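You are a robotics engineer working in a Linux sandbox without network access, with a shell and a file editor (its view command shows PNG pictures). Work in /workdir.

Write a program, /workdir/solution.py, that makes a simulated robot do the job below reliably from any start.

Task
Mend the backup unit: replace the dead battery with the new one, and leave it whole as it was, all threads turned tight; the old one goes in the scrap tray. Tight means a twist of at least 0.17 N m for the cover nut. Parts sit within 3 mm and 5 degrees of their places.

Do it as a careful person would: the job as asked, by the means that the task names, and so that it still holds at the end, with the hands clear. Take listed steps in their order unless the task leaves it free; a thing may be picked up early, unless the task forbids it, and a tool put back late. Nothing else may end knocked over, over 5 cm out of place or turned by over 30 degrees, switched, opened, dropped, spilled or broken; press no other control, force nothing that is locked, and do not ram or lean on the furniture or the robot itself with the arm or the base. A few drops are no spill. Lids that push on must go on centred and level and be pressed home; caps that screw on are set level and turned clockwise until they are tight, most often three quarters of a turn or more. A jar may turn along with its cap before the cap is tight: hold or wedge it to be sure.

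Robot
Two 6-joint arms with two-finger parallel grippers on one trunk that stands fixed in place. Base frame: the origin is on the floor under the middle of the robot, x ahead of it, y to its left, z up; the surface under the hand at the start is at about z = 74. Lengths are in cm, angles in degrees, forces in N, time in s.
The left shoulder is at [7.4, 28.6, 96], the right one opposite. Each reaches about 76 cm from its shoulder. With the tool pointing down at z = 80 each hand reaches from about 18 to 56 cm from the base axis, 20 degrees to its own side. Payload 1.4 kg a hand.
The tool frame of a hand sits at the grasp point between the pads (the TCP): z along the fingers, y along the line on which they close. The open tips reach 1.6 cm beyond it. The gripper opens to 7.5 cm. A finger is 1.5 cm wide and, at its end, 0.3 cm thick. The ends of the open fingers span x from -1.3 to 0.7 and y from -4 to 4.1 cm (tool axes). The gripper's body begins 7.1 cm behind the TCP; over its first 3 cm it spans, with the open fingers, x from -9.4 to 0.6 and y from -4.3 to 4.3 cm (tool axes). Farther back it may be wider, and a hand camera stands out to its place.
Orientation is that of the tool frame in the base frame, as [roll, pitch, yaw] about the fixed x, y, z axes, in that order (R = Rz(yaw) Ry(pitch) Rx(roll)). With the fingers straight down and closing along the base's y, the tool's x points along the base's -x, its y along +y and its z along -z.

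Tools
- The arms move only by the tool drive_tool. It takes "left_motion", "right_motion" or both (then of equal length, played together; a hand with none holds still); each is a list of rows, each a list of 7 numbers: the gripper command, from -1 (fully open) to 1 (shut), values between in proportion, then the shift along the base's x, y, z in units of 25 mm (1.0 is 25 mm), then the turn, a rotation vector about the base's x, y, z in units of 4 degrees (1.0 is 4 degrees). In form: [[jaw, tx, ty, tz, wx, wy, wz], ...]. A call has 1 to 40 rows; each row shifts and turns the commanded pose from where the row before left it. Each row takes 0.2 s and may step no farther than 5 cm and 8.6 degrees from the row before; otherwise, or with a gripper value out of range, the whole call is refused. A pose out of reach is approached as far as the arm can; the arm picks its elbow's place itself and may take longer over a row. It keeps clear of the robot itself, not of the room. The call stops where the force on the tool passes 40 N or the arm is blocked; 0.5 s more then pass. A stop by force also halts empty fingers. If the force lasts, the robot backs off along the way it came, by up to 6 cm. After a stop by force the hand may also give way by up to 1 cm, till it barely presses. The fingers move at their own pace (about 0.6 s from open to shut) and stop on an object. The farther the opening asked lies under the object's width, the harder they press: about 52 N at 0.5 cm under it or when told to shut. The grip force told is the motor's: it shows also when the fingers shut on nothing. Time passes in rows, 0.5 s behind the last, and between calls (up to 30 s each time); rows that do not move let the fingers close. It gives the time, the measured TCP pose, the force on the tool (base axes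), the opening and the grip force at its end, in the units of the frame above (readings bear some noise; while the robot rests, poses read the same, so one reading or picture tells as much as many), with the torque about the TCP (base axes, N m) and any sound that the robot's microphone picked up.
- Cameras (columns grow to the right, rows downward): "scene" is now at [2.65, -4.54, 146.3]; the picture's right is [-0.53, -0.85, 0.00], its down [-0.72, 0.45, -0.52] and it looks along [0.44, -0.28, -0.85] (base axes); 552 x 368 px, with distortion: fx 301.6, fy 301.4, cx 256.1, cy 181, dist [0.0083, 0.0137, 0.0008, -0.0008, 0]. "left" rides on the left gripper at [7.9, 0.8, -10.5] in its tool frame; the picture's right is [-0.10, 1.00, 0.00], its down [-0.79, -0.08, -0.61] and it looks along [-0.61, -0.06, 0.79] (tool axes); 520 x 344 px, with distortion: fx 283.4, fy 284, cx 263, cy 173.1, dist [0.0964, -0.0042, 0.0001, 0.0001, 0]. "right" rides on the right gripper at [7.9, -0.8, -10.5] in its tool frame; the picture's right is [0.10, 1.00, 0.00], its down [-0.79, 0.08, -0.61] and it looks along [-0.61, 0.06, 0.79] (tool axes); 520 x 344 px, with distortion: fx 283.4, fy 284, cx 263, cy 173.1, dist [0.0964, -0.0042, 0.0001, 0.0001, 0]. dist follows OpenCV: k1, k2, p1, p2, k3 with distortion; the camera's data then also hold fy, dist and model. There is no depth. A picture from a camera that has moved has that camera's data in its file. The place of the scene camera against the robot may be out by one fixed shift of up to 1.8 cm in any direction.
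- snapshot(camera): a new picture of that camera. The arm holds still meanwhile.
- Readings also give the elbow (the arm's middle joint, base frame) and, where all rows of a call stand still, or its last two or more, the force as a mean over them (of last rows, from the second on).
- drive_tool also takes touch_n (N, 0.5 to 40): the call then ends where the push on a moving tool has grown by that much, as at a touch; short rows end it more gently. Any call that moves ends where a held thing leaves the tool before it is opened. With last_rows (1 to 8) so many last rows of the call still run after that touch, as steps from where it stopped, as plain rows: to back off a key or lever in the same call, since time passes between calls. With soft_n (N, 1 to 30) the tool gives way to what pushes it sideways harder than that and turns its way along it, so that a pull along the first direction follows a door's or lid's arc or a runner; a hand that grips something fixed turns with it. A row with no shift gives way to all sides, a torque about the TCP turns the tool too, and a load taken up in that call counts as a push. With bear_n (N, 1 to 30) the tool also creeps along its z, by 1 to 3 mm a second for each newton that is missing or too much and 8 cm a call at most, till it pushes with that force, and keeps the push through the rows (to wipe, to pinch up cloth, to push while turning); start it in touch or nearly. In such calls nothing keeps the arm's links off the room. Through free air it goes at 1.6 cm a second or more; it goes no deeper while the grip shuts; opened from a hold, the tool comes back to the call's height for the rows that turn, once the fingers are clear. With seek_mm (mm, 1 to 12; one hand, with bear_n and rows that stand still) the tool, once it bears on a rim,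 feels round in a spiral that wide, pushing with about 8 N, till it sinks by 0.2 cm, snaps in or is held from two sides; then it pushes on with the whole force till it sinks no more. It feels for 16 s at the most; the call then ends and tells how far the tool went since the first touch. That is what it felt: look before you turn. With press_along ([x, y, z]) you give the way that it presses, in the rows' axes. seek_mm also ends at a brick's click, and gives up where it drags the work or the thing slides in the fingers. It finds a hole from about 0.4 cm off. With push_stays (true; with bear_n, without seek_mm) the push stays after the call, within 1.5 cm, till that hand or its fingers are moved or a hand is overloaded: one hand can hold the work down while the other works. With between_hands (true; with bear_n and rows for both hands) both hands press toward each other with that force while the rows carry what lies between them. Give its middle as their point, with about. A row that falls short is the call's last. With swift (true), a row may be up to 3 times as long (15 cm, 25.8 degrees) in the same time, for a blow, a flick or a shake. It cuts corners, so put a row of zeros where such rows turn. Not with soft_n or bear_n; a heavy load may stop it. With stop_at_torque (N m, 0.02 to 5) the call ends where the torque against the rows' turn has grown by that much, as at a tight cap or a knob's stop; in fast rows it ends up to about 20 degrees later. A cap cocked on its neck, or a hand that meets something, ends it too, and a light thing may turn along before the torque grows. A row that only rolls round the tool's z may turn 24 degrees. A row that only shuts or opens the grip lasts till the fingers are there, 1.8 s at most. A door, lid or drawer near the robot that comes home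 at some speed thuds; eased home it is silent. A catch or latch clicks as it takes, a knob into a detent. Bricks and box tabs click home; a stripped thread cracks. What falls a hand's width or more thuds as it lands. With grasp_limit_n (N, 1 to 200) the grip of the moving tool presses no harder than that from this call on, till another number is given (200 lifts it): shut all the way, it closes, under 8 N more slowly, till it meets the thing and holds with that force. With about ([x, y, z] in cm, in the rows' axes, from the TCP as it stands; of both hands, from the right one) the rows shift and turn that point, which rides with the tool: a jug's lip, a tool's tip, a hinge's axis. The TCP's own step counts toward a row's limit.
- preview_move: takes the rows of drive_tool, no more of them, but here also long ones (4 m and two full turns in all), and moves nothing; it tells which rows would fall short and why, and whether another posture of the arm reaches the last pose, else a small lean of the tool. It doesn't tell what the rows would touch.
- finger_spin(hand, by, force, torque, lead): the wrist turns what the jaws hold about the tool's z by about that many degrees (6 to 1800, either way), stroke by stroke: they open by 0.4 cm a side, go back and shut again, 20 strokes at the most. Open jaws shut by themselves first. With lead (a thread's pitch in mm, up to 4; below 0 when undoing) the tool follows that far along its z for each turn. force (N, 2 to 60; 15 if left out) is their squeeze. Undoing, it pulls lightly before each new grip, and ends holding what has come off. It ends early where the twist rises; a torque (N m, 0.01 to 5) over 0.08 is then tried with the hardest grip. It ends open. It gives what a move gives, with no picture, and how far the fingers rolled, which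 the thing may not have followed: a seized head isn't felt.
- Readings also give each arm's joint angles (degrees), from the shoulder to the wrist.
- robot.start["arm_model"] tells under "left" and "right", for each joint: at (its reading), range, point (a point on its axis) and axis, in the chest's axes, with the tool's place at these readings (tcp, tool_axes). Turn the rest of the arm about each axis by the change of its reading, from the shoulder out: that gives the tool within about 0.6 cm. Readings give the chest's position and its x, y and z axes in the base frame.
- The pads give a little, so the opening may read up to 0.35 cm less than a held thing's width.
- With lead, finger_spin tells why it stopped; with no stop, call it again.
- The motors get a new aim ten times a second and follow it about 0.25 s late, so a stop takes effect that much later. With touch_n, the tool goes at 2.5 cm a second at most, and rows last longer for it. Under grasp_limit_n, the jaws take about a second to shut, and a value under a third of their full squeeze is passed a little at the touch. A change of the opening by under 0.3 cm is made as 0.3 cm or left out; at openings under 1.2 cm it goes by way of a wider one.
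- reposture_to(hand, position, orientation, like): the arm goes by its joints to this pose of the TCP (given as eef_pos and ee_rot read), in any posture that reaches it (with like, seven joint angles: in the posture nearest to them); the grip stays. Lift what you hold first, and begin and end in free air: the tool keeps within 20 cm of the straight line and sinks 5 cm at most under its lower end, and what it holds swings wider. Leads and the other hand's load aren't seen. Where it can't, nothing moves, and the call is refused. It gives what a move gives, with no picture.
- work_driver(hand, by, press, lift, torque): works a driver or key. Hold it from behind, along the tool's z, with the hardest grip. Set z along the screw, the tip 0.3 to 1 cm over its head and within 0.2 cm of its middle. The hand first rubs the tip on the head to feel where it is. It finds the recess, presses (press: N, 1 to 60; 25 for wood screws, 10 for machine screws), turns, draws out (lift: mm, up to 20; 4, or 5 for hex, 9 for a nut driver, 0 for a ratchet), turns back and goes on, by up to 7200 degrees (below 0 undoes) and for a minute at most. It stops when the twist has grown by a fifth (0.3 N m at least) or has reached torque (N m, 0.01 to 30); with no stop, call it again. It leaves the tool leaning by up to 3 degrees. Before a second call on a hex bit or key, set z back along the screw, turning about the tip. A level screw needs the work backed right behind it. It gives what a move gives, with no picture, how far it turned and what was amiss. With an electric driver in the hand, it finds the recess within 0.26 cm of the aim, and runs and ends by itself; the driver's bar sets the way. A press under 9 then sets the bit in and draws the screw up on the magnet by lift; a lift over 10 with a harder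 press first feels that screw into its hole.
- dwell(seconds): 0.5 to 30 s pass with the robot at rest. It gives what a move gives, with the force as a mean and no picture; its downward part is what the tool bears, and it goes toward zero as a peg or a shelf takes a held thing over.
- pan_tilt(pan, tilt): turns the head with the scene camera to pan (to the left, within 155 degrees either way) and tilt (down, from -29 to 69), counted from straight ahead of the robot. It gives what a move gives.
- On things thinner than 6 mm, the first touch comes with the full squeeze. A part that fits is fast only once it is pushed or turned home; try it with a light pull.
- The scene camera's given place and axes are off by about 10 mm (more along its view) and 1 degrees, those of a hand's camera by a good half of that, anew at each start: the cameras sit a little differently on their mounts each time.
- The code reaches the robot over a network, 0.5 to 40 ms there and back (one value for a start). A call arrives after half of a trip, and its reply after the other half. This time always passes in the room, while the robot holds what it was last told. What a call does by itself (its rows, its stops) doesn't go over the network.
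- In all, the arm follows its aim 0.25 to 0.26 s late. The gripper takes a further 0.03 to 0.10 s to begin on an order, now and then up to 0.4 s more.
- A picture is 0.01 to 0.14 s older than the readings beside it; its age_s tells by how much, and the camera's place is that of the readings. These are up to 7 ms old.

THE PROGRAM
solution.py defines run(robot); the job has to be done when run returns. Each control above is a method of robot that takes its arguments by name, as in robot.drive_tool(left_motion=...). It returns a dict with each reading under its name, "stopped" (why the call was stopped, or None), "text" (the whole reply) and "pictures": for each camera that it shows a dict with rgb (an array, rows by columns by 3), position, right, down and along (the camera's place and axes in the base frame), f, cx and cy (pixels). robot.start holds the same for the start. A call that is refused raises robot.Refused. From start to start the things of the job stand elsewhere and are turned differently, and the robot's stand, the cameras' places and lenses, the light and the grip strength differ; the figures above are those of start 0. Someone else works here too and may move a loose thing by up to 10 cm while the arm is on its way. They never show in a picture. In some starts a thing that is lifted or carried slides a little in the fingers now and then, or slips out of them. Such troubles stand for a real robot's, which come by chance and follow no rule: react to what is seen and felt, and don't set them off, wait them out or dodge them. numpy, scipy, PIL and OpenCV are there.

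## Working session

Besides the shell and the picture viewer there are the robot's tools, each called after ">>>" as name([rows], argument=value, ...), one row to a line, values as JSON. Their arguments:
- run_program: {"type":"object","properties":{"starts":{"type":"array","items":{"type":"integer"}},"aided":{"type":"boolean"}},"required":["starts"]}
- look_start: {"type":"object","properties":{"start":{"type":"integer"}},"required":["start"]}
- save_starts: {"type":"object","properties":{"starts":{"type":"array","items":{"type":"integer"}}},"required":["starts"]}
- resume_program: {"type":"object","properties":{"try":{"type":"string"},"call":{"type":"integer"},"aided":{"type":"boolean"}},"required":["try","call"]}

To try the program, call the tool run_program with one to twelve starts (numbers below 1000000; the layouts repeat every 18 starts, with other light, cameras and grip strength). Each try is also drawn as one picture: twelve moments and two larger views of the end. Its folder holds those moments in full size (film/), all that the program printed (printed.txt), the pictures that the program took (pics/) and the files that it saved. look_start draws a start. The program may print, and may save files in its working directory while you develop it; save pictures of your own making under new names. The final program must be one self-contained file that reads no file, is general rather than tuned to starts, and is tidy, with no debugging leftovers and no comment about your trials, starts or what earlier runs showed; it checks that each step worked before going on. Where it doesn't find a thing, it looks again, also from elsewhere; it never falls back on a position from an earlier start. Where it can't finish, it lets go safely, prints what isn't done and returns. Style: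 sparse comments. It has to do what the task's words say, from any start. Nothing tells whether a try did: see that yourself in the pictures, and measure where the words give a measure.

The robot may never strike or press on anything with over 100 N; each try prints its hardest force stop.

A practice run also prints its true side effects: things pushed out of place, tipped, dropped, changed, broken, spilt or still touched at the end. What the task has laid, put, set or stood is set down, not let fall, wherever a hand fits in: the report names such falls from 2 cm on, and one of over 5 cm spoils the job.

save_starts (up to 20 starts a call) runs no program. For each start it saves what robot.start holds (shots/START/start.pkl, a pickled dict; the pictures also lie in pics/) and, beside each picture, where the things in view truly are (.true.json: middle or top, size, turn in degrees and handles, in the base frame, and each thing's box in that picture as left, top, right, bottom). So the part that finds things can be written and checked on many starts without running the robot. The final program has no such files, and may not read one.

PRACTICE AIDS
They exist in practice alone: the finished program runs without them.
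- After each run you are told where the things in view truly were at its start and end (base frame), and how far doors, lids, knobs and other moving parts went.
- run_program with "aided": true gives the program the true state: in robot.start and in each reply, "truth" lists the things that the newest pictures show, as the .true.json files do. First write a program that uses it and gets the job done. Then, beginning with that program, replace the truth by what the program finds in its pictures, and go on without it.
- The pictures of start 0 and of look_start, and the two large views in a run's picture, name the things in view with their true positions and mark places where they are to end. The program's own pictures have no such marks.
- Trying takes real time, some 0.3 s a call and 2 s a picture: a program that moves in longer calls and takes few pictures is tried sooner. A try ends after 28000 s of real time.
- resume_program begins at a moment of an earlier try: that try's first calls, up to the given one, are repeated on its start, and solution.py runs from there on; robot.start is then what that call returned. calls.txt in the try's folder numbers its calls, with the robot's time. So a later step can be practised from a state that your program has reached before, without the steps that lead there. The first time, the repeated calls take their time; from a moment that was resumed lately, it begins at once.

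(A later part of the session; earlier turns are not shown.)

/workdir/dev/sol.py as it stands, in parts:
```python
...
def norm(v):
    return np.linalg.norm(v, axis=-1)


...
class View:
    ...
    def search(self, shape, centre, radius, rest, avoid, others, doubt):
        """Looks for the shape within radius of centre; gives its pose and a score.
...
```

>>> run_program(starts=[301,302,305,309,311,312,313,314,316,320,323,327], aided=true)

```text
start 301: the program ran to its end; ended at 1061 s after 588 calls; force stops 0; side effects: none; picture: runs/076_start301/film.png
truly, at the start (base frame, cm): backup unit case middle [50.9, 18.8, 78.9], turned -74.0 degrees; new battery middle [68.5, 0.2, 76.8], turned -119.0 degrees; backup unit cover middle [50.9, 18.8, 81.5], turned -74.0 degrees; cover nut middle [45.9, 24.8, 83.6], turned -74.0 degrees; cover nut middle [49.9, 11.0, 83.6], turned -74.0 degrees; scrap tray top [60.0, -21.7, 74.4], turned -92.0 degrees; scrap tray middle [60.0, -21.7, 75.7], turned -92.0 degrees
truly, at the end (base frame, cm): backup unit case middle [50.8, 18.8, 78.9], turned -74.0 degrees; backup unit cover middle [50.7, 18.8, 81.5], turned -73.0 degrees; cover nut middle [45.8, 24.8, 83.6], turned -29.0 degrees; cover nut middle [49.8, 11.0, 83.6], turned 157.0 degrees; dead battery middle [59.8, -21.7, 77.2], turned 178.0 degrees
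The battery is replaced and the unit is closed.

start 302: the program ran to its end; ended at 1236 s after 752 calls; force stops 0; side effects: none; picture: runs/076_start302/film.png
truly, at the start (base frame, cm): backup unit case middle [55.3, 17.8, 78.9], turned -112.0 degrees; new battery middle [73.0, -1.5, 76.8], turned -92.0 degrees; backup unit cover middle [55.3, 17.8, 81.5], turned -112.0 degrees; cover nut middle [55.1, 25.6, 83.6], turned -112.0 degrees; cover nut middle [49.7, 12.3, 83.6], turned -112.0 degrees; scrap tray top [63.1, -17.1, 74.4], turned -88.0 degrees
truly, at the end (base frame, cm): backup unit case middle [55.2, 17.8, 78.9], turned -111.0 degrees; backup unit cover middle [55.1, 17.8, 81.5], turned -111.0 degrees; cover nut middle [54.9, 25.6, 83.6], turned 126.0 degrees; cover nut middle [49.6, 12.2, 83.6], turned -175.0 degrees; dead battery middle [60.9, -16.3, 77.2], turned 152.0 degrees; scrap tray top [63.1, -17.1, 74.4], turned -88.0 degrees
The battery is replaced and the unit is closed.

start 305: the program ran to its end; ended at 1087 s after 620 calls; force stops 0; side effects: none; picture: runs/076_start305/film.png
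truly, at the start (base frame, cm): backup unit case middle [52.5, 19.7, 78.9], turned -72.0 degrees; new battery middle [71.9, -8.2, 76.8], turned 147.0 degrees; backup unit cover middle [52.5, 19.7, 81.5], turned -72.0 degrees; cover nut middle [47.3, 25.6, 83.6], turned -72.0 degrees; cover nut middle [51.7, 11.9, 83.6], turned -72.0 degrees; scrap tray top [53.6, -26.1, 74.4], turned -88.0 degrees; scrap tray middle [53.6, -26.1, 75.7], turned -88.0 degrees
truly, at the end (base frame, cm): backup unit case middle [52.5, 19.7, 78.9], turned -73.0 degrees; backup unit cover middle [52.6, 19.9, 81.5], turned -73.0 degrees; cover nut middle [47.4, 25.7, 83.6], turned -37.0 degrees; cover nut middle [51.7, 11.9, 83.6], turned -64.0 degrees; dead battery middle [53.1, -26.2, 77.2], turned 2.0 degrees; scrap tray top [53.6, -26.1, 74.4], turned -88.0 degrees
The battery is replaced and the unit is closed.

start 309: the program ran to its end; ended at 1161 s after 643 calls; force stops 0; side effects: none; picture: runs/076_start309/film.png
truly, at the start (base frame, cm): backup unit case middle [52.1, 17.9, 78.9], turned -73.0 degrees; new battery middle [70.9, -13.6, 76.8], turned -85.0 degrees; backup unit cover middle [52.1, 17.9, 81.5], turned -73.0 degrees; cover nut middle [47.0, 23.8, 83.6], turned -73.0 degrees; cover nut middle [51.3, 10.1, 83.6], turned -73.0 degrees; scrap tray top [50.9, -23.6, 74.4], turned -93.0 degrees; scrap tray middle [50.9, -23.6, 75.7], turned -93.0 degrees
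truly, at the end (base frame, cm): backup unit case middle [52.1, 17.9, 78.9], turned -72.0 degrees; backup unit cover middle [52.1, 18.0, 81.5], turned -72.0 degrees; cover nut middle [47.0, 23.8, 83.6], turned -22.0 degrees; cover nut middle [51.3, 10.1, 83.6], turned -147.0 degrees; dead battery middle [48.9, -23.6, 77.2], turned -53.0 degrees; scrap tray top [50.9, -23.6, 74.4], turned -93.0 degrees
The battery is replaced and the unit is closed.

start 311: the program ran to its end; ended at 1041 s after 575 calls; force stops 0; side effects: none; picture: runs/076_start311/film.png
truly, at the start (base frame, cm): backup unit case middle [49.9, 29.5, 78.9], turned -61.0 degrees; new battery middle [70.7, -4.6, 76.8], turned -3.0 degrees; backup unit cover middle [49.9, 29.6, 81.5], turned -61.0 degrees; cover nut middle [43.7, 34.3, 83.6], turned -61.0 degrees; cover nut middle [50.7, 21.8, 83.6], turned -61.0 degrees; scrap tray top [53.2, -22.2, 74.4], turned -122.0 degrees; scrap tray middle [53.2, -22.2, 75.7], turned -122.0 degrees
truly, at the end (base frame, cm): backup unit case middle [49.9, 29.6, 78.9], turned -61.0 degrees; backup unit cover middle [49.8, 29.6, 81.5], turned -61.0 degrees; cover nut middle [43.7, 34.4, 83.6], turned -48.0 degrees; cover nut middle [50.7, 21.8, 83.6], turned 8.0 degrees; dead battery middle [52.6, -22.2, 77.2], turned -33.0 degrees
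The battery is replaced and the unit is closed.

start 312: the program ran to its end; ended at 1084 s after 630 calls; force stops 0; side effects: none; picture: runs/076_start312/film.png
truly, at the start (base frame, cm): backup unit case middle [55.4, 23.2, 78.9], turned -117.0 degrees; new battery middle [71.9, -11.1, 76.8], turned -25.0 degrees; backup unit cover middle [55.4, 23.2, 81.5], turned -117.0 degrees; cover nut middle [55.9, 31.0, 83.6], turned -117.0 degrees; cover nut middle [49.4, 18.2, 83.6], turned -117.0 degrees; scrap tray top [52.9, -24.1, 74.4], turned -107.0 degrees; scrap tray middle [52.9, -24.1, 75.7], turned -107.0 degrees
truly, at the end (base frame, cm): backup unit case middle [55.2, 23.2, 78.9], turned -116.0 degrees; backup unit cover middle [55.0, 23.1, 81.5], turned -116.0 degrees; cover nut middle [55.5, 31.0, 83.6], turned -143.0 degrees; cover nut middle [49.2, 18.1, 83.6], turned 171.0 degrees; dead battery middle [52.4, -24.1, 77.2], turned 163.0 degrees
The battery is replaced and the unit is closed.

start 313: the program ran to its end; ended at 1074 s after 597 calls; force stops 0; side effects: none; picture: runs/076_start313/film.png
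truly, at the start (base frame, cm): backup unit case middle [49.1, 10.2, 78.9], turned -73.0 degrees; new battery middle [73.8, 11.2, 76.8], turned -47.0 degrees; backup unit cover middle [49.1, 10.2, 81.5], turned -73.0 degrees; cover nut middle [44.0, 16.1, 83.6], turned -73.0 degrees; cover nut middle [48.3, 2.4, 83.6], turned -73.0 degrees; scrap tray top [70.2, -7.0, 74.4], turned -34.0 degrees
truly, at the end (base frame, cm): backup unit case middle [48.9, 10.2, 78.9], turned -73.0 degrees; backup unit cover middle [48.8, 10.3, 81.5], turned -73.0 degrees; cover nut middle [43.9, 16.2, 83.6], turned -9.0 degrees; cover nut middle [48.0, 2.4, 83.6], turned -103.0 degrees; dead battery middle [68.7, -8.2, 77.2], turned -154.0 degrees; scrap tray top [70.2, -7.0, 74.4], turned -34.0 degrees; screen cloth middle [16.2, 59.0, 74.3], its own corners [[17.2, 44.7, 74.3], [30.3, 59.4, 74.3], [15.5, 72.7, 74.3], [2.4, 57.9, 74.3]], 100% lying open; screwdriver middle [36.4, 74.2, 75.1], turned -135.0 degrees; charger box middle [3.5, -79.2, 75.8], turned -131.0 degrees
The battery is replaced and the unit is closed.

start 314: the program ran to its end; ended at 1120 s after 660 calls; force stops 0; side effects: none; picture: runs/076_start314/film.png
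truly, at the start (base frame, cm): backup unit case middle [53.0, 13.8, 78.9], turned -66.0 degrees; new battery middle [59.2, -5.5, 76.8], turned -91.0 degrees; backup unit cover middle [53.0, 13.8, 81.5], turned -66.0 degrees; cover nut middle [47.3, 19.1, 83.6], turned -66.0 degrees; cover nut middle [53.1, 5.9, 83.6], turned -66.0 degrees; scrap tray top [44.8, -17.2, 74.4], turned -86.0 degrees; scrap tray middle [44.8, -17.2, 75.7], turned -86.0 degrees
truly, at the end (base frame, cm): backup unit case middle [52.9, 13.8, 78.9], turned -67.0 degrees; backup unit cover middle [52.7, 13.8, 81.5], turned -67.0 degrees; cover nut middle [47.2, 19.1, 83.6], turned -23.0 degrees; cover nut middle [52.9, 5.9, 83.6], turned -161.0 degrees; dead battery middle [45.5, -17.0, 77.2], turned -26.0 degrees; scrap tray top [44.8, -17.3, 74.4], turned -86.0 degrees; folded orange t-shirt middle [50.7, -47.7, 76.9], turned -89.0 degrees; folded orange t-shirt middle [52.5, -48.4, 74.9], turned -91.0 degrees
The battery is replaced and the unit is closed.

start 316: the program ran to its end; ended at 1184 s after 634 calls; force stops 0; side effects: none; picture: runs/076_start316/film.png
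truly, at the start (base frame, cm): backup unit case middle [53.8, 20.4, 78.9], turned -148.0 degrees; new battery middle [59.6, 0.3, 76.8], turned -72.0 degrees; backup unit cover middle [53.8, 20.4, 81.5], turned -148.0 degrees; cover nut middle [58.3, 26.8, 83.6], turned -148.0 degrees; cover nut middle [46.1, 19.2, 83.6], turned -148.0 degrees; scrap tray middle [42.3, -15.9, 75.7], turned -84.0 degrees
truly, at the end (base frame, cm): backup unit case middle [53.7, 20.5, 78.9], turned -148.0 degrees; backup unit cover middle [53.6, 20.5, 81.5], turned -148.0 degrees; cover nut middle [58.2, 26.9, 83.6], turned -131.0 degrees; cover nut middle [46.0, 19.3, 83.6], turned -112.0 degrees; dead battery middle [38.1, -16.2, 77.2], turned 97.0 degrees; folded orange t-shirt middle [50.7, -42.7, 76.9], turned -89.0 degrees; folded orange t-shirt middle [52.5, -43.4, 74.9], turned -91.0 degrees
The battery is replaced and the unit is closed.

start 320: the program ran to its end; ended at 1137 s after 688 calls; force stops 0; side effects: none; picture: runs/076_start320/film.png
truly, at the start (base frame, cm): backup unit case middle [55.3, 17.8, 78.9], turned -112.0 degrees; new battery middle [73.0, -1.5, 76.8], turned -92.0 degrees; backup unit cover middle [55.3, 17.8, 81.5], turned -112.0 degrees; cover nut middle [55.1, 25.6, 83.6], turned -112.0 degrees; cover nut middle [49.7, 12.3, 83.6], turned -112.0 degrees; scrap tray top [63.1, -17.1, 74.4], turned -88.0 degrees
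truly, at the end (base frame, cm): backup unit case middle [55.2, 17.8, 78.9], turned -112.0 degrees; backup unit cover middle [55.0, 17.7, 81.5], turned -112.0 degrees; cover nut middle [55.0, 25.6, 83.6], turned 159.0 degrees; cover nut middle [49.6, 12.2, 83.6], turned -133.0 degrees; dead battery middle [61.1, -16.4, 77.2], turned 152.0 degrees; scrap tray top [63.1, -17.1, 74.4], turned -88.0 degrees
The battery is replaced and the unit is closed.

start 323: the program ran to its end; ended at 1082 s after 614 calls; force stops 0; side effects: none; picture: runs/076_start323/film.png
truly, at the start (base frame, cm): backup unit case middle [52.5, 19.7, 78.9], turned -72.0 degrees; new battery middle [71.9, -8.2, 76.8], turned 147.0 degrees; backup unit cover middle [52.5, 19.7, 81.5], turned -72.0 degrees; cover nut middle [47.3, 25.6, 83.6], turned -72.0 degrees; cover nut middle [51.7, 11.9, 83.6], turned -72.0 degrees; scrap tray top [53.6, -26.1, 74.4], turned -88.0 degrees; scrap tray middle [53.6, -26.1, 75.7], turned -88.0 degrees
truly, at the end (base frame, cm): backup unit case middle [52.4, 19.7, 78.9], turned -73.0 degrees; backup unit cover middle [52.4, 19.7, 81.5], turned -72.0 degrees; cover nut middle [47.3, 25.7, 83.6], turned -76.0 degrees; cover nut middle [51.6, 11.9, 83.6], turned -145.0 degrees; dead battery middle [53.0, -26.1, 77.2], turned 1.0 degrees; scrap tray top [53.6, -26.1, 74.4], turned -88.0 degrees
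The battery is replaced and the unit is closed.

start 327: the program ran to its end; ended at 1113 s after 636 calls; force stops 0; side effects: none; picture: runs/076_start327/film.png
truly, at the start (base frame, cm): backup unit case middle [52.1, 17.9, 78.9], turned -73.0 degrees; new battery middle [70.9, -13.6, 76.8], turned -85.0 degrees; backup unit cover middle [52.1, 17.9, 81.5], turned -73.0 degrees; cover nut middle [47.0, 23.8, 83.6], turned -73.0 degrees; cover nut middle [51.3, 10.1, 83.6], turned -73.0 degrees; scrap tray middle [50.9, -23.6, 75.7], turned -93.0 degrees
truly, at the end (base frame, cm): backup unit case middle [52.1, 17.9, 78.9], turned -72.0 degrees; backup unit cover middle [52.1, 17.9, 81.5], turned -73.0 degrees; cover nut middle [47.0, 23.8, 83.6], turned -33.0 degrees; cover nut middle [51.3, 10.1, 83.6], turned -151.0 degrees; dead battery middle [48.0, -24.2, 77.2], turned -63.0 degrees; scrap tray top [50.9, -23.6, 74.4], turned -93.0 degrees
The battery is replaced and the unit is closed.
```

```bash
cd /workdir; cat > tmp/near.py <<'E'
import re,glob,sys,numpy as np
def vecs(l): return [np.array(v.split(),float) for v in re.findall(r'\[([-\d\s.e+]*)\]',l)]
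for d in sorted(sum((glob.glob(f'/workdir/runs/{a}_*') for a in sys.argv[1:]),[])):
    L=open(d+'/log.txt').read().splitlines(); out=[]
    for i,l in enumerate(L):
        w=l.split()
        if len(w)<3: continue
        k=w[2]
        if k in('TROUBLE','DROPPED','SHORT','bad') or (k=='STOPPED' and 'torque' not in l): out.append(l[:120])
        elif k=='put' and ' put ' not in L[i+1] and (vecs(l)[0][2]>.55 or np.abs(vecs(l)[1]).max()>14): out.append(l[:130])
        elif k=='reach' and np.linalg.norm(vecs(l)[0][:3])>.42: out.append(l[:120])
        elif k=='above' and int(re.search(r'above \D*(\d+)',l).group(1))>=2: out.append(l[:60])
        elif k=='seat' and float(re.search(r'seat \D*([\d.]+)',l).group(1))<.55: out.append(l[:100])
        elif k=='gauge' and float(re.search(r'fit ([\d.]+)',l).group(1))<.5: out.append(l[:120])
        elif k=='route' and 'NONE' in l and 'new battery' not in l: out.append(l[:80])
        elif k in('lift','landed','rubbed','press') and np.abs(vecs(l)[1]).max()>17: out.append(l[:130])
    print(d[-12:],*out[:9],sep='\n    ')
E
python tmp/near.py 076 069
```

```text
069_start170
    49 95 TROUBLE the new battery is out of reach
    318 568 STOPPED stopped in row 11 (left hand): the held thing left the tool; the commanded pose is now the measured one
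    319 568 DROPPED dead battery [ 2.05 -1.09  9.03 -2.51 -4.83 -0.68]
    321 570 TROUBLE the dead battery is not where it was
069_start171
    54 97 reach new battery [-0.29 -0.01 -0.38 -0.02  1.06  0.13]
    503 910 above right nut 2 (0, 0) [ 0.17  0.03  1.63 -0.18  0
069_start172
    268 519 gauge clamp bar fit 0.34 232 in tool [-0.11  0.01 -0.   -0.04  2.57 -0.12] width 5.51 [54.69 47.35 47.81]
    369 671 gauge clamp bar fit 0.32 232 in tool [-0.04  0.   -0.03 -0.11  0.73 -0.05] width 5.51 [51.94 45.93 46.49]
069_start173
    255 493 TROUBLE the dead battery is not where it was
    289 554 gauge new battery fit 0.35 93 in tool [-0.02  0.01  0.04 -0.16  0.1  -0.16] width 4.29 [19.62 17.05 16.96]
069_start174
069_start175
    58 118 STOPPED stopped in row 7 (right hand): the arm was blocked; the commanded pose is now the measured one
069_start176
069_start177
    54 106 reach new battery [ 0.18 -0.07  0.4   0.52 -0.98  0.15]
    56 109 lift new battery [-0.13  0.   -0.27 -0.1   0.16  0.01] [21.  -4.4 -6.4]
    260 505 STOPPED stopped in row 11 (right hand): the arm was blocked; the commanded pose is now the measured one
    261 505 gauge dead battery fit 0.29 109 in tool [-0.25 -0.   -0.13 -0.07 -0.56 -0.  ] width 4.28 [24.21 21.18 20.5 ]
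    283 543 gauge new battery fit 0.49 190 in tool [ 0.02 -0.   -0.03 -0.27 -0.25  0.23] width 4.28 [68.3  59.73 59.69]
    305 573 reach contact bridge [-0.1   0.27 -0.37  0.72 -0.02  0.02]
069_start178
    261 512 put dead battery 0.20 [-0.15 -0.36  0.66 -0.76  0.02 -0.47] [-4.6  4.3  4.8]
069_start179
    52 94 STOPPED stopped in row 7 (right hand): the arm was blocked (hand on something outside); the commanded pose is now 
069_start180
    182 303 gauge left nut fit 0.45 48 in tool [ 0.09  0.01  0.04  0.03  0.42 -0.05] width 2.12 [8.22 7.22 7.79]
    351 599 seat new battery 0.54 [ 0.08  0.07 -0.03  0.45 -0.31 -0.  ]
069_start181
    266 514 put dead battery 0.20 [ 0.1  -0.17  0.85 -0.45 -0.33 -0.06] [-5.5  8.3  4.8]
    398 690 above left nut 2 (0, 0) [-0.05  0.01  1.59 -0.61  0.
    406 700 above left nut 3 [0.1 0. ] [ 0.13  0.04  1.6  -0.8  
076_start301
076_start302
    387 629 gauge new battery fit 0.48 87 in tool [-0.01 -0.    0.03  0.03 -0.67  0.  ] width 4.29 [37.81 37.03 37.29]
    389 631 gauge new battery fit 0.31 107 in tool [-0.02 -0.01 -0.13 -0.1  -2.85 -0.24] width 4.29 [23.19 13.74  8.45]
    450 712 press clamp bar 6 [-0.09 -0.07  1.85 -0.57 -0.04 -0.71] [-6.2  2.4 19.3]
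    451 714 TROUBLE in fit the clamp bar does not go home
    459 724 TROUBLE the clamp bar is not fitted
076_start305
    305 547 reach dead battery [-0.2  -0.19 -0.34 -0.22  0.76  0.03]
    445 731 above left nut 2 (0, 0) [-0.01  0.01  1.75 -0.07  0.
076_start309
    380 665 route clamp bar NONE
076_start311
    353 628 press clamp bar 6 [ 0.17 -0.25  1.73 -1.07 -1.16 -0.12] [-6.8  3.3 18. ]
    354 630 TROUBLE in fit the clamp bar does not go home
    362 642 TROUBLE the clamp bar is not fitted
076_start312
076_start313
076_start314
    49 86 TROUBLE the new battery is out of reach
    312 527 gauge contact bridge fit 0.40 158 in tool [-0.01 -0.    0.   -0.07  0.1   0.14] width 3.50 [54.81 47.69 47.68]
    369 607 gauge contact bridge fit 0.42 158 in tool [-0.12  0.01  0.02 -0.1  -1.48  0.31] width 3.50 [55.31 48.05 48.07]
076_start316
    54 117 TROUBLE the new battery has moved
    58 133 TROUBLE the new battery is out of reach
    61 141 TROUBLE the new battery is out of reach
076_start320
    92 141 lift new battery [ 0.41  0.1   1.03  0.64 -1.7   0.25] [21.8  4.3 -9.2]
    385 619 gauge new battery fit 0.38 109 in tool [-0.03 -0.01  0.04 -0.1  -0.16 -0.18] width 4.28 [25.15 24.33 21.96]
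076_start323
    52 91 STOPPED stopped in row 6 (right hand): the arm was blocked (hand on something outside); the commanded pose is now 
    54 94 STOPPED stopped in row 9 (right hand): the arm was blocked (hand on something outside); the commanded pose is now 
    296 529 gauge dead battery fit 0.45 107 in tool [-0.1  -0.    0.09  0.19 -0.33 -0.34] width 4.29 [38.39 31.99 32.02]
076_start327
    297 535 gauge contact bridge fit 0.49 159 in tool [ 0.01 -0.01  0.09  0.03  1.89  0.06] width 3.50 [66.54 58.06 57.19]
    534 908 gauge right nut fit 0.45 42 in tool [-0.16  0.01 -0.11  0.04 -0.39 -0.04] width 2.24 [13.45 10.83 10.88]
```

```bash
cd /workdir; sed -n '/=== STEP 10/,/=== STEP 11/p' runs/076_start309/log.txt | head -8 | cut -c1-150; grep "route clamp\|route contact\|route cover" runs/076_start309/log.txt | cut -c1-120; echo; for s in 302 311; do sed -n '/=== STEP 10/,/=== STEP 11/p' runs/076_start$s/log.txt | grep -v "snap\|travel\|nudged" | cut -c1-150 | head -42; echo; done
```

```text
380 665 === STEP 10 fit the clamp bar cpu 36
380 665 route clamp bar NONE
380 665 route clamp bar r x0.0 yaw90 lean32/0 ->(54,-4,-120) c12.1 ; l x0.0 yaw90 lean32/0 ->(49,17,-72) c12.1
382 671 travel left 1 0 [-55.  -5.  92.  75.  90.   0.] miss [ 0.15  0.32 -0.5   0.1  -0.2   0.14]
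383 675 travel right 0 1 [ 7. 64. 51. 34. 93.  5.] miss [ 0.12 -0.    0.54 -0.56 -0.11 -0.06]
384 675 snap 65 right
384 675 see clamp bar 0.40 fit 0.74 250 like 0.75 [ 0.02 -0.13  0.03 -0.03  0.02 -0.07] err [-0.   -0.42  0.02 -0.11]
389 680 reach clamp bar [ 0.01  0.09  0.16 -0.18  0.04  0.03]
81 132 route cover l x0.0 yaw90 lean40/0 ->(69,32,-105) c10.5
249 469 route cover l x0.0 yaw90 lean40/0 ->(69,32,-105) c10.5
266 494 route clamp bar r x0.0 yaw90 lean48/0 ->(66,-24,-90) c10.5
283 524 route contact bridge l x0.0 yaw90 lean16/0 ->(50,60,-90) c6.4
357 634 route contact bridge l x0.0 yaw90 lean16/0 ->(55,19,-73) c2.0
380 665 route clamp bar NONE
380 665 route clamp bar r x0.0 yaw90 lean32/0 ->(54,-4,-120) c12.1 ; l x0.0 yaw90 lean32/0 ->(49,17,-72) c12.1
400 695 route clamp bar l x0.0 yaw90 lean32/0 ->(49,17,-72) c2.5
426 733 route cover l x0.0 yaw90 lean40/0 ->(52,18,-73) c5.7

427 678 === STEP 10 fit the clamp bar cpu 34
427 678 route clamp bar l x0.0 yaw90 lean40/0 ->(52,19,-111) c2.9
430 684 see clamp bar 0.40 fit 0.48 233 like 0.77 [ 0.02 -0.04  0.55  0.31 -0.29 -0.19] err [-0.24  0.59  0.54 -0.89]
430 684 see clamp bar 1.50 fit 0.47 233 like 0.77 [ 0.01 -0.04  0.56  0.33 -0.45 -0.15] err [-0.26  0.59  0.55 -0.85]
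434 688 reach clamp bar [ 0.04  0.12  0.16  0.28 -0.37 -0.05]
435 690 closed 5.50 [-0.08 -0.16  0.45 -0.1   0.2   0.05]
436 692 lift clamp bar [-0.07  0.11  0.18  0.06  0.05  0.08] [ 1.5  1.9 -2.6]
437 692 gauge clamp bar fit 0.76 187 in tool [-0.14  0.03 -0.13 -0.55 -0.23  0.36] width 5.50 [130.54 113.5  113.44]
439 696 gauge clamp bar fit 0.68 187 in tool [-0.02  0.01  0.02  0.16  0.4   0.02] width 5.50 [116.32 101.18 101.8 ]
439 696 see backup unit 0.40 fit 0.57 697 like 0.76 [ 0.06  0.04  0.06  0.28 -0.02  0.26] err [0.2  0.19 0.11 1.4 ]
439 696 see backup unit 1.50 fit 0.57 697 like 0.76 [ 0.06  0.04  0.06  0.29 -0.02  0.27] err [0.2  0.19 0.11 1.4 ]
441 698 gauge clamp bar fit 0.69 187 in tool [-0.    0.01  0.    0.14  0.04  0.08] width 5.50 [118.3  102.83 102.92]
441 698 see backup unit 0.40 fit 0.60 719 like 0.75 [ 0.04 -0.03  0.13  0.38 -0.14 -0.04] err [0.23 0.13 0.18 1.36]
441 698 see backup unit 1.50 fit 0.59 719 like 0.75 [ 0.04 -0.03  0.14  0.41 -0.13 -0.  ] err [0.22 0.13 0.19 1.39]
445 702 above clamp bar 0 (0, 0) [-0.09  0.09  4.4   0.02  0.29 -0.08]
446 704 landed [-0.08  0.07  3.71  0.21  0.55  0.14] [0.5 0.8 5.2]
447 707 rubbed [-0.   -0.    3.28  0.39  0.36 -0.43] [ 2.6 -0.9 -2.1]
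449 711 press clamp bar 3 [-0.07 -0.07  1.87 -0.57 -0.05 -0.71] [-5.5  3.6 15.4]
450 712 press clamp bar 6 [-0.09 -0.07  1.85 -0.57 -0.04 -0.71] [-6.2  2.4 19.3]
451 714 TROUBLE in fit the clamp bar does not go home
451 714 route clamp bar l x0.1 yaw90 lean40/0 ->(58,38,-60) c2.9
453 717 gauge clamp bar fit 0.77 187 in tool [ 0.   -0.01 -0.   -0.15 -0.16 -0.16] width 5.50 [129.87 112.   112.02]
455 721 put clamp bar 0.20 [-0.12 -0.04  0.09 -0.03  0.47 -0.11] [-6.3 -0.2  7.2]
459 724 see clamp bar 0.40 fit 0.69 234 like 0.84 [ 0.12  0.03  0.12 -0.15 -0.08 -0.3 ] err [ 0.08  0.5   0.11 -0.41]
459 724 TROUBLE the clamp bar is not fitted
459 724 route clamp bar l x0.0 yaw90 lean16/0 ->(53,19,-111) c2.5
462 728 see clamp bar 0.40 fit 0.57 249 like 0.84 [-0.04 -0.01  0.07 -0.05  0.    0.27] err [ 0.04  0.48  0.06 -0.14]
462 728 see clamp bar 1.50 fit 0.61 249 like 0.83 [-0.02  0.02  0.07 -0.58  0.58  0.2 ] err [ 0.08  0.53  0.06 -0.2 ]
464 732 reach clamp bar [-0.02  0.03 -0.01 -0.07 -0.1   0.05]
465 733 closed 5.50 [-0.   -0.01 -0.03 -0.55  0.81 -0.05]
466 735 lift clamp bar [-0.05  0.02  0.06  0.01  0.18  0.02] [-1.3 -0.7 -3.5]
467 735 gauge clamp bar fit 0.62 233 in tool [-0.05  0.01 -0.15 -0.5   0.72 -0.41] width 5.50 [126.8  110.32 110.32]
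469 738 gauge clamp bar fit 0.73 231 in tool [ 0.16  0.   -0.02  0.06 -4.01 -0.05] width 5.50 [144.85 125.62 125.89]
469 738 see backup unit 0.40 fit 0.58 875 like 0.72 [-0.1   0.06  0.03  0.44 -0.16  0.05] err [0.11 0.14 0.08 1.41]
469 738 see backup unit 1.50 fit 0.58 875 like 0.72 [-0.1   0.06  0.03  0.46 -0.18  0.06] err [0.11 0.14 0.08 1.42]
471 741 gauge clamp bar fit 0.67 231 in tool [ 0.01  0.   -0.01  0.03 -0.6   0.05] width 5.50 [138.12 120.13 119.35]
471 741 see backup unit 0.40 fit 0.59 846 like 0.71 [ 0.02  0.08  0.01  0.63 -0.07 -0.07] err [0.13 0.16 0.06 1.35]
471 741 see backup unit 1.50 fit 0.59 846 like 0.71 [ 0.02  0.08  0.01  0.66 -0.08 -0.06] err [0.13 0.16 0.06 1.36]
475 745 above clamp bar 0 (0, 0) [ 0.07  0.07  4.42  0.11 -0.13  0.15]
476 747 landed [-0.11  0.04  3.22  0.2   0.58 -0.4 ] [ 0.7 -0.2  1.8]
478 751 press clamp bar 3 [-0.02 -0.01  0.   -0.03  0.06 -0.37] [ 7.3 -1.6  1.5]
479 752 press clamp bar 6 [-0.01  0.04 -0.04 -0.08  0.05 -0.3 ] [1.8 0.7 4. ]

333 600 === STEP 10 fit the clamp bar cpu 31
333 600 route clamp bar l x0.0 yaw90 lean32/0 ->(47,28,-61) c2.6
336 605 see clamp bar 0.40 fit 0.56 250 like 0.82 [ 0.   -0.14  0.34  0.2  -0.28  0.07] err [-0.03  0.32  0.33 -0.11]
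336 605 see clamp bar 1.50 fit 0.56 250 like 0.82 [-0.01 -0.16  0.35  0.31 -0.51  0.2 ] err [-0.04  0.31  0.34  0.02]
338 608 reach clamp bar [-0.05  0.07  0.12  0.22 -0.32  0.12]
339 610 closed 5.49 [ 0.25  0.16  0.13  0.75 -0.83  0.01]
340 612 lift clamp bar [-0.04  0.15  0.21 -0.05  0.23  0.08] [-0.1  0.6 -4.1]
341 612 gauge clamp bar fit 0.64 218 in tool [-0.15  0.01 -0.18 -0.16  1.8  -0.33] width 5.49 [124.68 108.42 108.5 ]
343 616 gauge clamp bar fit 0.66 218 in tool [ 0.01 -0.01 -0.01 -0.05  0.04 -0.04] width 5.49 [133.4  117.01 116.25]
343 616 see backup unit 0.40 fit 0.60 658 like 0.75 [-0.03 -0.02  0.03 -0.33  0.42 -0.14] err [0.16 0.09 0.08 0.08]
345 618 gauge clamp bar fit 0.66 218 in tool [-0.   -0.01  0.   -0.08 -0.12 -0.03] width 5.49 [134.08 117.32 117.36]
345 618 see backup unit 0.40 fit 0.60 667 like 0.75 [-0.04 -0.04  0.04 -0.14  0.04  0.09] err [0.13 0.06 0.09 0.18]
345 618 see backup unit 1.50 fit 0.59 667 like 0.75 [-0.04 -0.04  0.04 -0.14  0.05  0.09] err [0.13 0.06 0.09 0.17]
349 622 above clamp bar 0 (0, 0) [ 0.14  0.02  4.33 -0.07  0.13 -0.05]
350 623 landed [-0.09  0.02  3.3  -0.06  0.53 -0.01] [0.2 1.5 2.3]
352 627 press clamp bar 3 [ 0.18 -0.18  1.81 -0.84 -1.19 -0.02] [-5.8  1.3 16.6]
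353 628 press clamp bar 6 [ 0.17 -0.25  1.73 -1.07 -1.16 -0.12] [-6.8  3.3 18. ]
354 630 TROUBLE in fit the clamp bar does not go home
354 630 route clamp bar l x-0.0 yaw90 lean32/0 ->(54,8,-120) c2.5
356 634 gauge clamp bar fit 0.67 218 in tool [-0.    0.01 -0.    0.21  0.06  0.06] width 5.49 [130.79 113.78 113.79]
358 638 put clamp bar 0.20 [-0.17 -0.03  0.11 -0.01  0.26  0.09] [ 0.  -0.4  5.9]
362 642 see clamp bar 0.40 fit 0.74 250 like 0.84 [ 0.02 -0.13  0.18 -0.23  0.06  0.1 ] err [ 0.24 -0.25  0.17  0.19]
362 642 TROUBLE the clamp bar is not fitted
362 642 route clamp bar l x0.0 yaw90 lean24/0 ->(47,28,-61) c4.9
365 644 see clamp bar 0.40 fit 0.70 250 like 0.83 [-0.02 -0.    0.15 -0.1  -0.1   0.2 ] err [ 0.22 -0.25  0.14  0.38]
367 647 reach clamp bar [ 0.01 -0.02  0.04 -0.04 -0.04  0.02]
368 649 closed 5.49 [-0.01 -0.02  0.07 -0.06 -0.15 -0.07]
369 651 lift clamp bar [ 0.03  0.01  0.19 -0.2  -0.02  0.14] [-2.1  0.9 -3.2]
370 651 gauge clamp bar fit 0.70 218 in tool [-0.02  0.   -0.11  0.33  0.5  -0.14] width 5.49 [133.84 117.32 118.39]
372 655 gauge clamp bar fit 0.74 218 in tool [ 0.02 -0.   -0.01 -0.16 -0.19 -0.  ] width 5.49 [138.35 119.2  119.84]
372 655 see backup unit 0.40 fit 0.63 647 like 0.73 [ 0.04 -0.06  0.03 -0.25 -0.14 -0.17] err [0.16 0.03 0.08 0.01]
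374 657 gauge clamp bar fit 0.74 218 in tool [-0.01 -0.    0.01  0.01  0.05  0.02] width 5.49 [139.08 119.8  122.08]
374 657 see backup unit 0.40 fit 0.63 642 like 0.74 [-0.   -0.02  0.08 -0.35 -0.16  0.06] err [0.14 0.05 0.13 0.07]
378 660 above clamp bar 0 (0, 0) [ 0.1   0.    4.48  0.03 -0.09  0.14]
379 662 landed [-0.08 -0.02  3.27 -0.45 -0.12 -0.1 ] [ 0.3 -1.3  2.4]
381 666 press clamp bar 3 [-0.06 -0.01 -0.04 -0.38 -0.06  0.19] [-4.5  1.   3. ]
382 667 press clamp bar 6 [-0.09 -0.   -0.13  0.04  0.11  0.18] [-3.5 -0.2  4.7]
386 670 see backup unit 0.40 fit 0.61 934 like 0.75 [ 0.   -0.04 -0.   -0.07 -0.3   0.29] err [0.11 0.02 0.05 0.36]
386 670 seat clamp bar 0.82 [-0.04 -0.02  0.01  2.33  0.43  0.31]
386 670 === STEP 11 fit the cover cpu 37
```

```bash
cd /workdir; sed -n '/=== STEP 1 /,/=== STEP 2/p' runs/076_start316/log.txt | grep -v "snap" | cut -c1-170 | head -40; echo; sed -n '/=== STEP 7 /,/=== STEP 8/p' runs/069_start177/log.txt | grep -v "snap" | cut -c1-170 | head -16
```

```text
47 92 === STEP 1 bring the new battery within reach cpu 10
47 92 route new battery r x0.0 yaw180 lean15/24 ->(40,0,-165) c20.2 ; l x0.0 yaw180 lean10/0 ->(53,22,-148) c20.2
49 101 travel left 0 0 [-55.  -5.  92.  75.  90.   0.] miss [-0.16  0.    0.12 -0.38  0.2   0.06]
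50 109 travel right 0 2 [ 31.  63.  50.  41.  80. -78.] miss [ 0.24  0.48 -1.05 -0.21  0.02 -0.1 ]
51 109 see new battery 0.40 fit 0.08 202 like -0.13 [ 1.05 -0.32 -0.01  0.03  0.05  0.46] err [-6.    2.8  -0.01 -0.13]
51 109 see new battery 1.50 fit 0.07 241 like 0.09 [-0.26  3.47  0.36 -0.05 -0.03  2.03] err [-7.32  6.6   0.36  1.43]
52 113 travel right 2 0 [29. 59. 40. 60. 89. -0.] miss [-0.04  0.86 -0.28 -0.06 -0.01 -0.08]
53 113 see new battery 0.40 fit 0.07 397 like 0.03 [ 0.01  0.05  0.06 -0.01 -0.12 -0.05] err [-7.05  3.18  0.06 -0.64]
53 113 see new battery 1.50 fit 0.48 324 like 0.50 [ 6.6  -1.62 -0.03 -0.46  0.67  1.22] err [-0.43  1.53 -0.03  0.63]
54 117 travel right 0 0 [ 31.  63.  50.  41.  80. -78.] miss [-0.12  0.59  0.07  0.04  0.13  0.11]
54 117 TROUBLE the new battery has moved
54 117 route new battery l x0.0 yaw-0 lean40/24 ->(50,48,-60) c24.2 ; l x0.0 yaw180 lean10/0 ->(53,22,-148) c24.2
56 127 travel right 1 0 [-55.  -5.  92.  75.  90.   0.] miss [ 1.93  0.09 -0.69  2.75 -3.68 -1.02]
57 133 travel left 0 2 [ 27.  74.  34.  28.  78. -47.] miss [ 0.25 -0.01  0.5  -1.55  0.23 -0.2 ]
58 133 see new battery 0.40 fit 0.68 213 like 0.87 [ 0.62 -1.72  0.29 -0.44 -0.14 -0.16] err [ 0.15 -0.18  0.29  0.47]
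58 133 TROUBLE the new battery is out of reach
58 133 route new battery NONE
58 133 route new battery l x-3.0 yaw-0 lean60/0 ->(50,52,105) c24.0 ; l x0.0 yaw180 lean10/0 ->(53,22,-148) c24.0
60 141 travel left 2 4 [ 19.  79.  28.  26.  47. -32.] miss [ 0.09  1.39 -2.24  0.42 -0.01 -0.13]
61 141 see new battery 0.40 fit 0.76 54 like 0.87 [ 0.16 -0.07  0.27  0.22 -0.05 -0.14] err [ 0.31 -0.29  0.27  0.33]
61 141 TROUBLE the new battery is out of reach
61 141 route new battery NONE
61 141 route new battery l x-3.0 yaw-0 lean40/24 ->(51,47,-60) c25.1 ; l x0.0 yaw180 lean10/0 ->(53,22,-148) c25.1
63 149 travel left 4 2 [ 27.  71.  41.  25.  77. -48.] miss [ 0.04 -0.05  0.37 -0.92 -0.2  -0.17]
64 149 see new battery 0.40 fit 0.72 226 like 0.83 [-0.23 -0.16  0.13 -0.39  0.19  0.2 ] err [ 0.1  -0.42  0.13  0.53]
69 155 reach new battery [ 0.04  0.02  0.22 -0.33  0.21 -0.06]
70 156 closed 4.35 [ 0.27 -0.26  0.97 -0.26 -0.94  0.12]
71 159 lift new battery [ 0.14 -0.19  0.72 -0.8  -0.91 -0.13] [ 9.6 -4.  -7.4]
72 159 gauge new battery fit 0.68 75 in tool [ 0.42 -0.01  0.09  2.01 -1.51 -0.84] width 4.32 [37.42]
72 159 route new battery l x-2.7 yaw1 lean40/24 ->(48,47,-60) c7.7 ; l x0.0 yaw180 lean10/0 ->(53,22,-148) c7.7
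73 168 travel left 5 5 [-35.  45.  80.  56.  51. -95.] miss [ 0.06 -0.67  1.28 -0.09  1.   -0.05]
74 168 gauge new battery fit 0.81 75 in tool [-0.01  0.01  0.03 -0.67  0.12 -0.33] width 4.32 [55.12]
76 171 put new battery 0.20 [-0.28  0.13  0.2   0.17  0.62  0.07] [-6.  -6.1  4.8]
80 175 see new battery 0.40 fit 0.80 213 like 0.86 [ 0.01 -0.04  0.05  0.03 -0.15 -0.92] err [-0.12 -0.11  0.05  0.15]
80 175 route new battery l x0.0 yaw180 lean10/0 ->(53,22,-148) c2.5
80 175 route dead battery l x1.5 yaw180 lean20/0 ->(38,-17,96) c6.5
80 175 route cover l x0.0 yaw180 lean40/0 ->(57,-1,120) c7.7
80 175 === STEP 2 take off the left nut cpu 32

249 481 === STEP 7 put the dead battery in the scrap tray cpu 32
249 481 route dead battery r x0.0 yaw180 lean40/0 ->(67,-14,-140) c7.4
251 488 travel left 1 0 [-55.  -5.  92.  75.  90.   0.] miss [ 0.28  0.03 -0.18  0.09  0.06  0.39]
252 495 travel right 0 1 [ 49.  63.  47.  34.  69. -27.] miss [ 0.06  0.12 -0.44 -0.55  0.24  0.3 ]
253 495 see backup unit 0.40 fit 0.78 650 like 0.71 [-0.17  0.27  0.14 -0.    0.17 -0.15] err [-0.25 -0.55  0.19 -0.03]
258 500 reach dead battery [ 0.03  0.05  0.24  0.23 -0.17 -0.  ]
259 502 closed 4.28 [-0.03 -0.04 -0.03 -0.25  0.36  0.01]
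260 505 STOPPED stopped in row 11 (right hand): the arm was blocked; the commanded pose is now the measured one
260 505 lift dead battery [ 0.73  1.13  2.72  3.87 -2.48  0.3 ] [ 0.6  1.  -3.4]
261 505 gauge dead battery fit 0.29 109 in tool [-0.25 -0.   -0.13 -0.07 -0.56 -0.  ] width 4.28 [24.21 21.18 20.5 ]
262 510 travel right 5 1 [ 13.  63.  50.  31.  73. -21.] miss [ 0.59 -1.58  1.89 -3.49  0.47  0.29]
263 510 gauge dead battery fit 0.78 102 in tool [-0.28  0.01 -0.12  0.13  0.34 -0.21] width 4.28 [77.71 67.57 67.45]
265 512 confirm 0.44 292 0.59 [-0.75 -0.49 -0.17 -0.07 -0.04  0.29]
267 517 put dead battery 0.20 [-0.37  0.25  0.06  0.04  0.6   0.3 ] [4.  1.6 2.3]
271 520 see dead battery 0.40 fit 0.84 193 like 0.78 [ 0.15  0.11 -0.03 -0.27 -0.02  0.02] err [ 0.28 -0.6  -0.03  0.64]
271 520 === STEP 8 fit the new battery cpu 35
```

```bash
cd /workdir && ls && ls src && wc -l src/* solution.py && cat build.py
```

```text
build.py
dev
pics
runs
shots
solution.py
src
start0
tmp
a_geometry.py
c_vision.py
d_parts.py
e_ground.py
f_arm.py
g_plan.py
h_bench.py
i_job.py
   220 src/a_geometry.py
   387 src/c_vision.py
   160 src/d_parts.py
    98 src/e_ground.py
   222 src/f_arm.py
   249 src/g_plan.py
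   355 src/h_bench.py
   475 src/i_job.py
  2166 solution.py
  4332 total
import glob,sys
final='final' in sys.argv
files=sorted(glob.glob('/workdir/src/[a-y]_*.py'))+[a for a in sys.argv[1:] if a.endswith('.py')]
text=''.join(open(f).read() for f in files)
if final: text=''.join(l for l in text.splitlines(True) if not l.rstrip().endswith('#DEV'))
text=text.rstrip()+'\n'
compile(text,'solution.py','exec')
open('/workdir/dev/sol.py','w').write(text)
if 'lib' not in sys.argv: open('/workdir/solution.py','w').write(text)
print(len(text.splitlines()),'lines')
```

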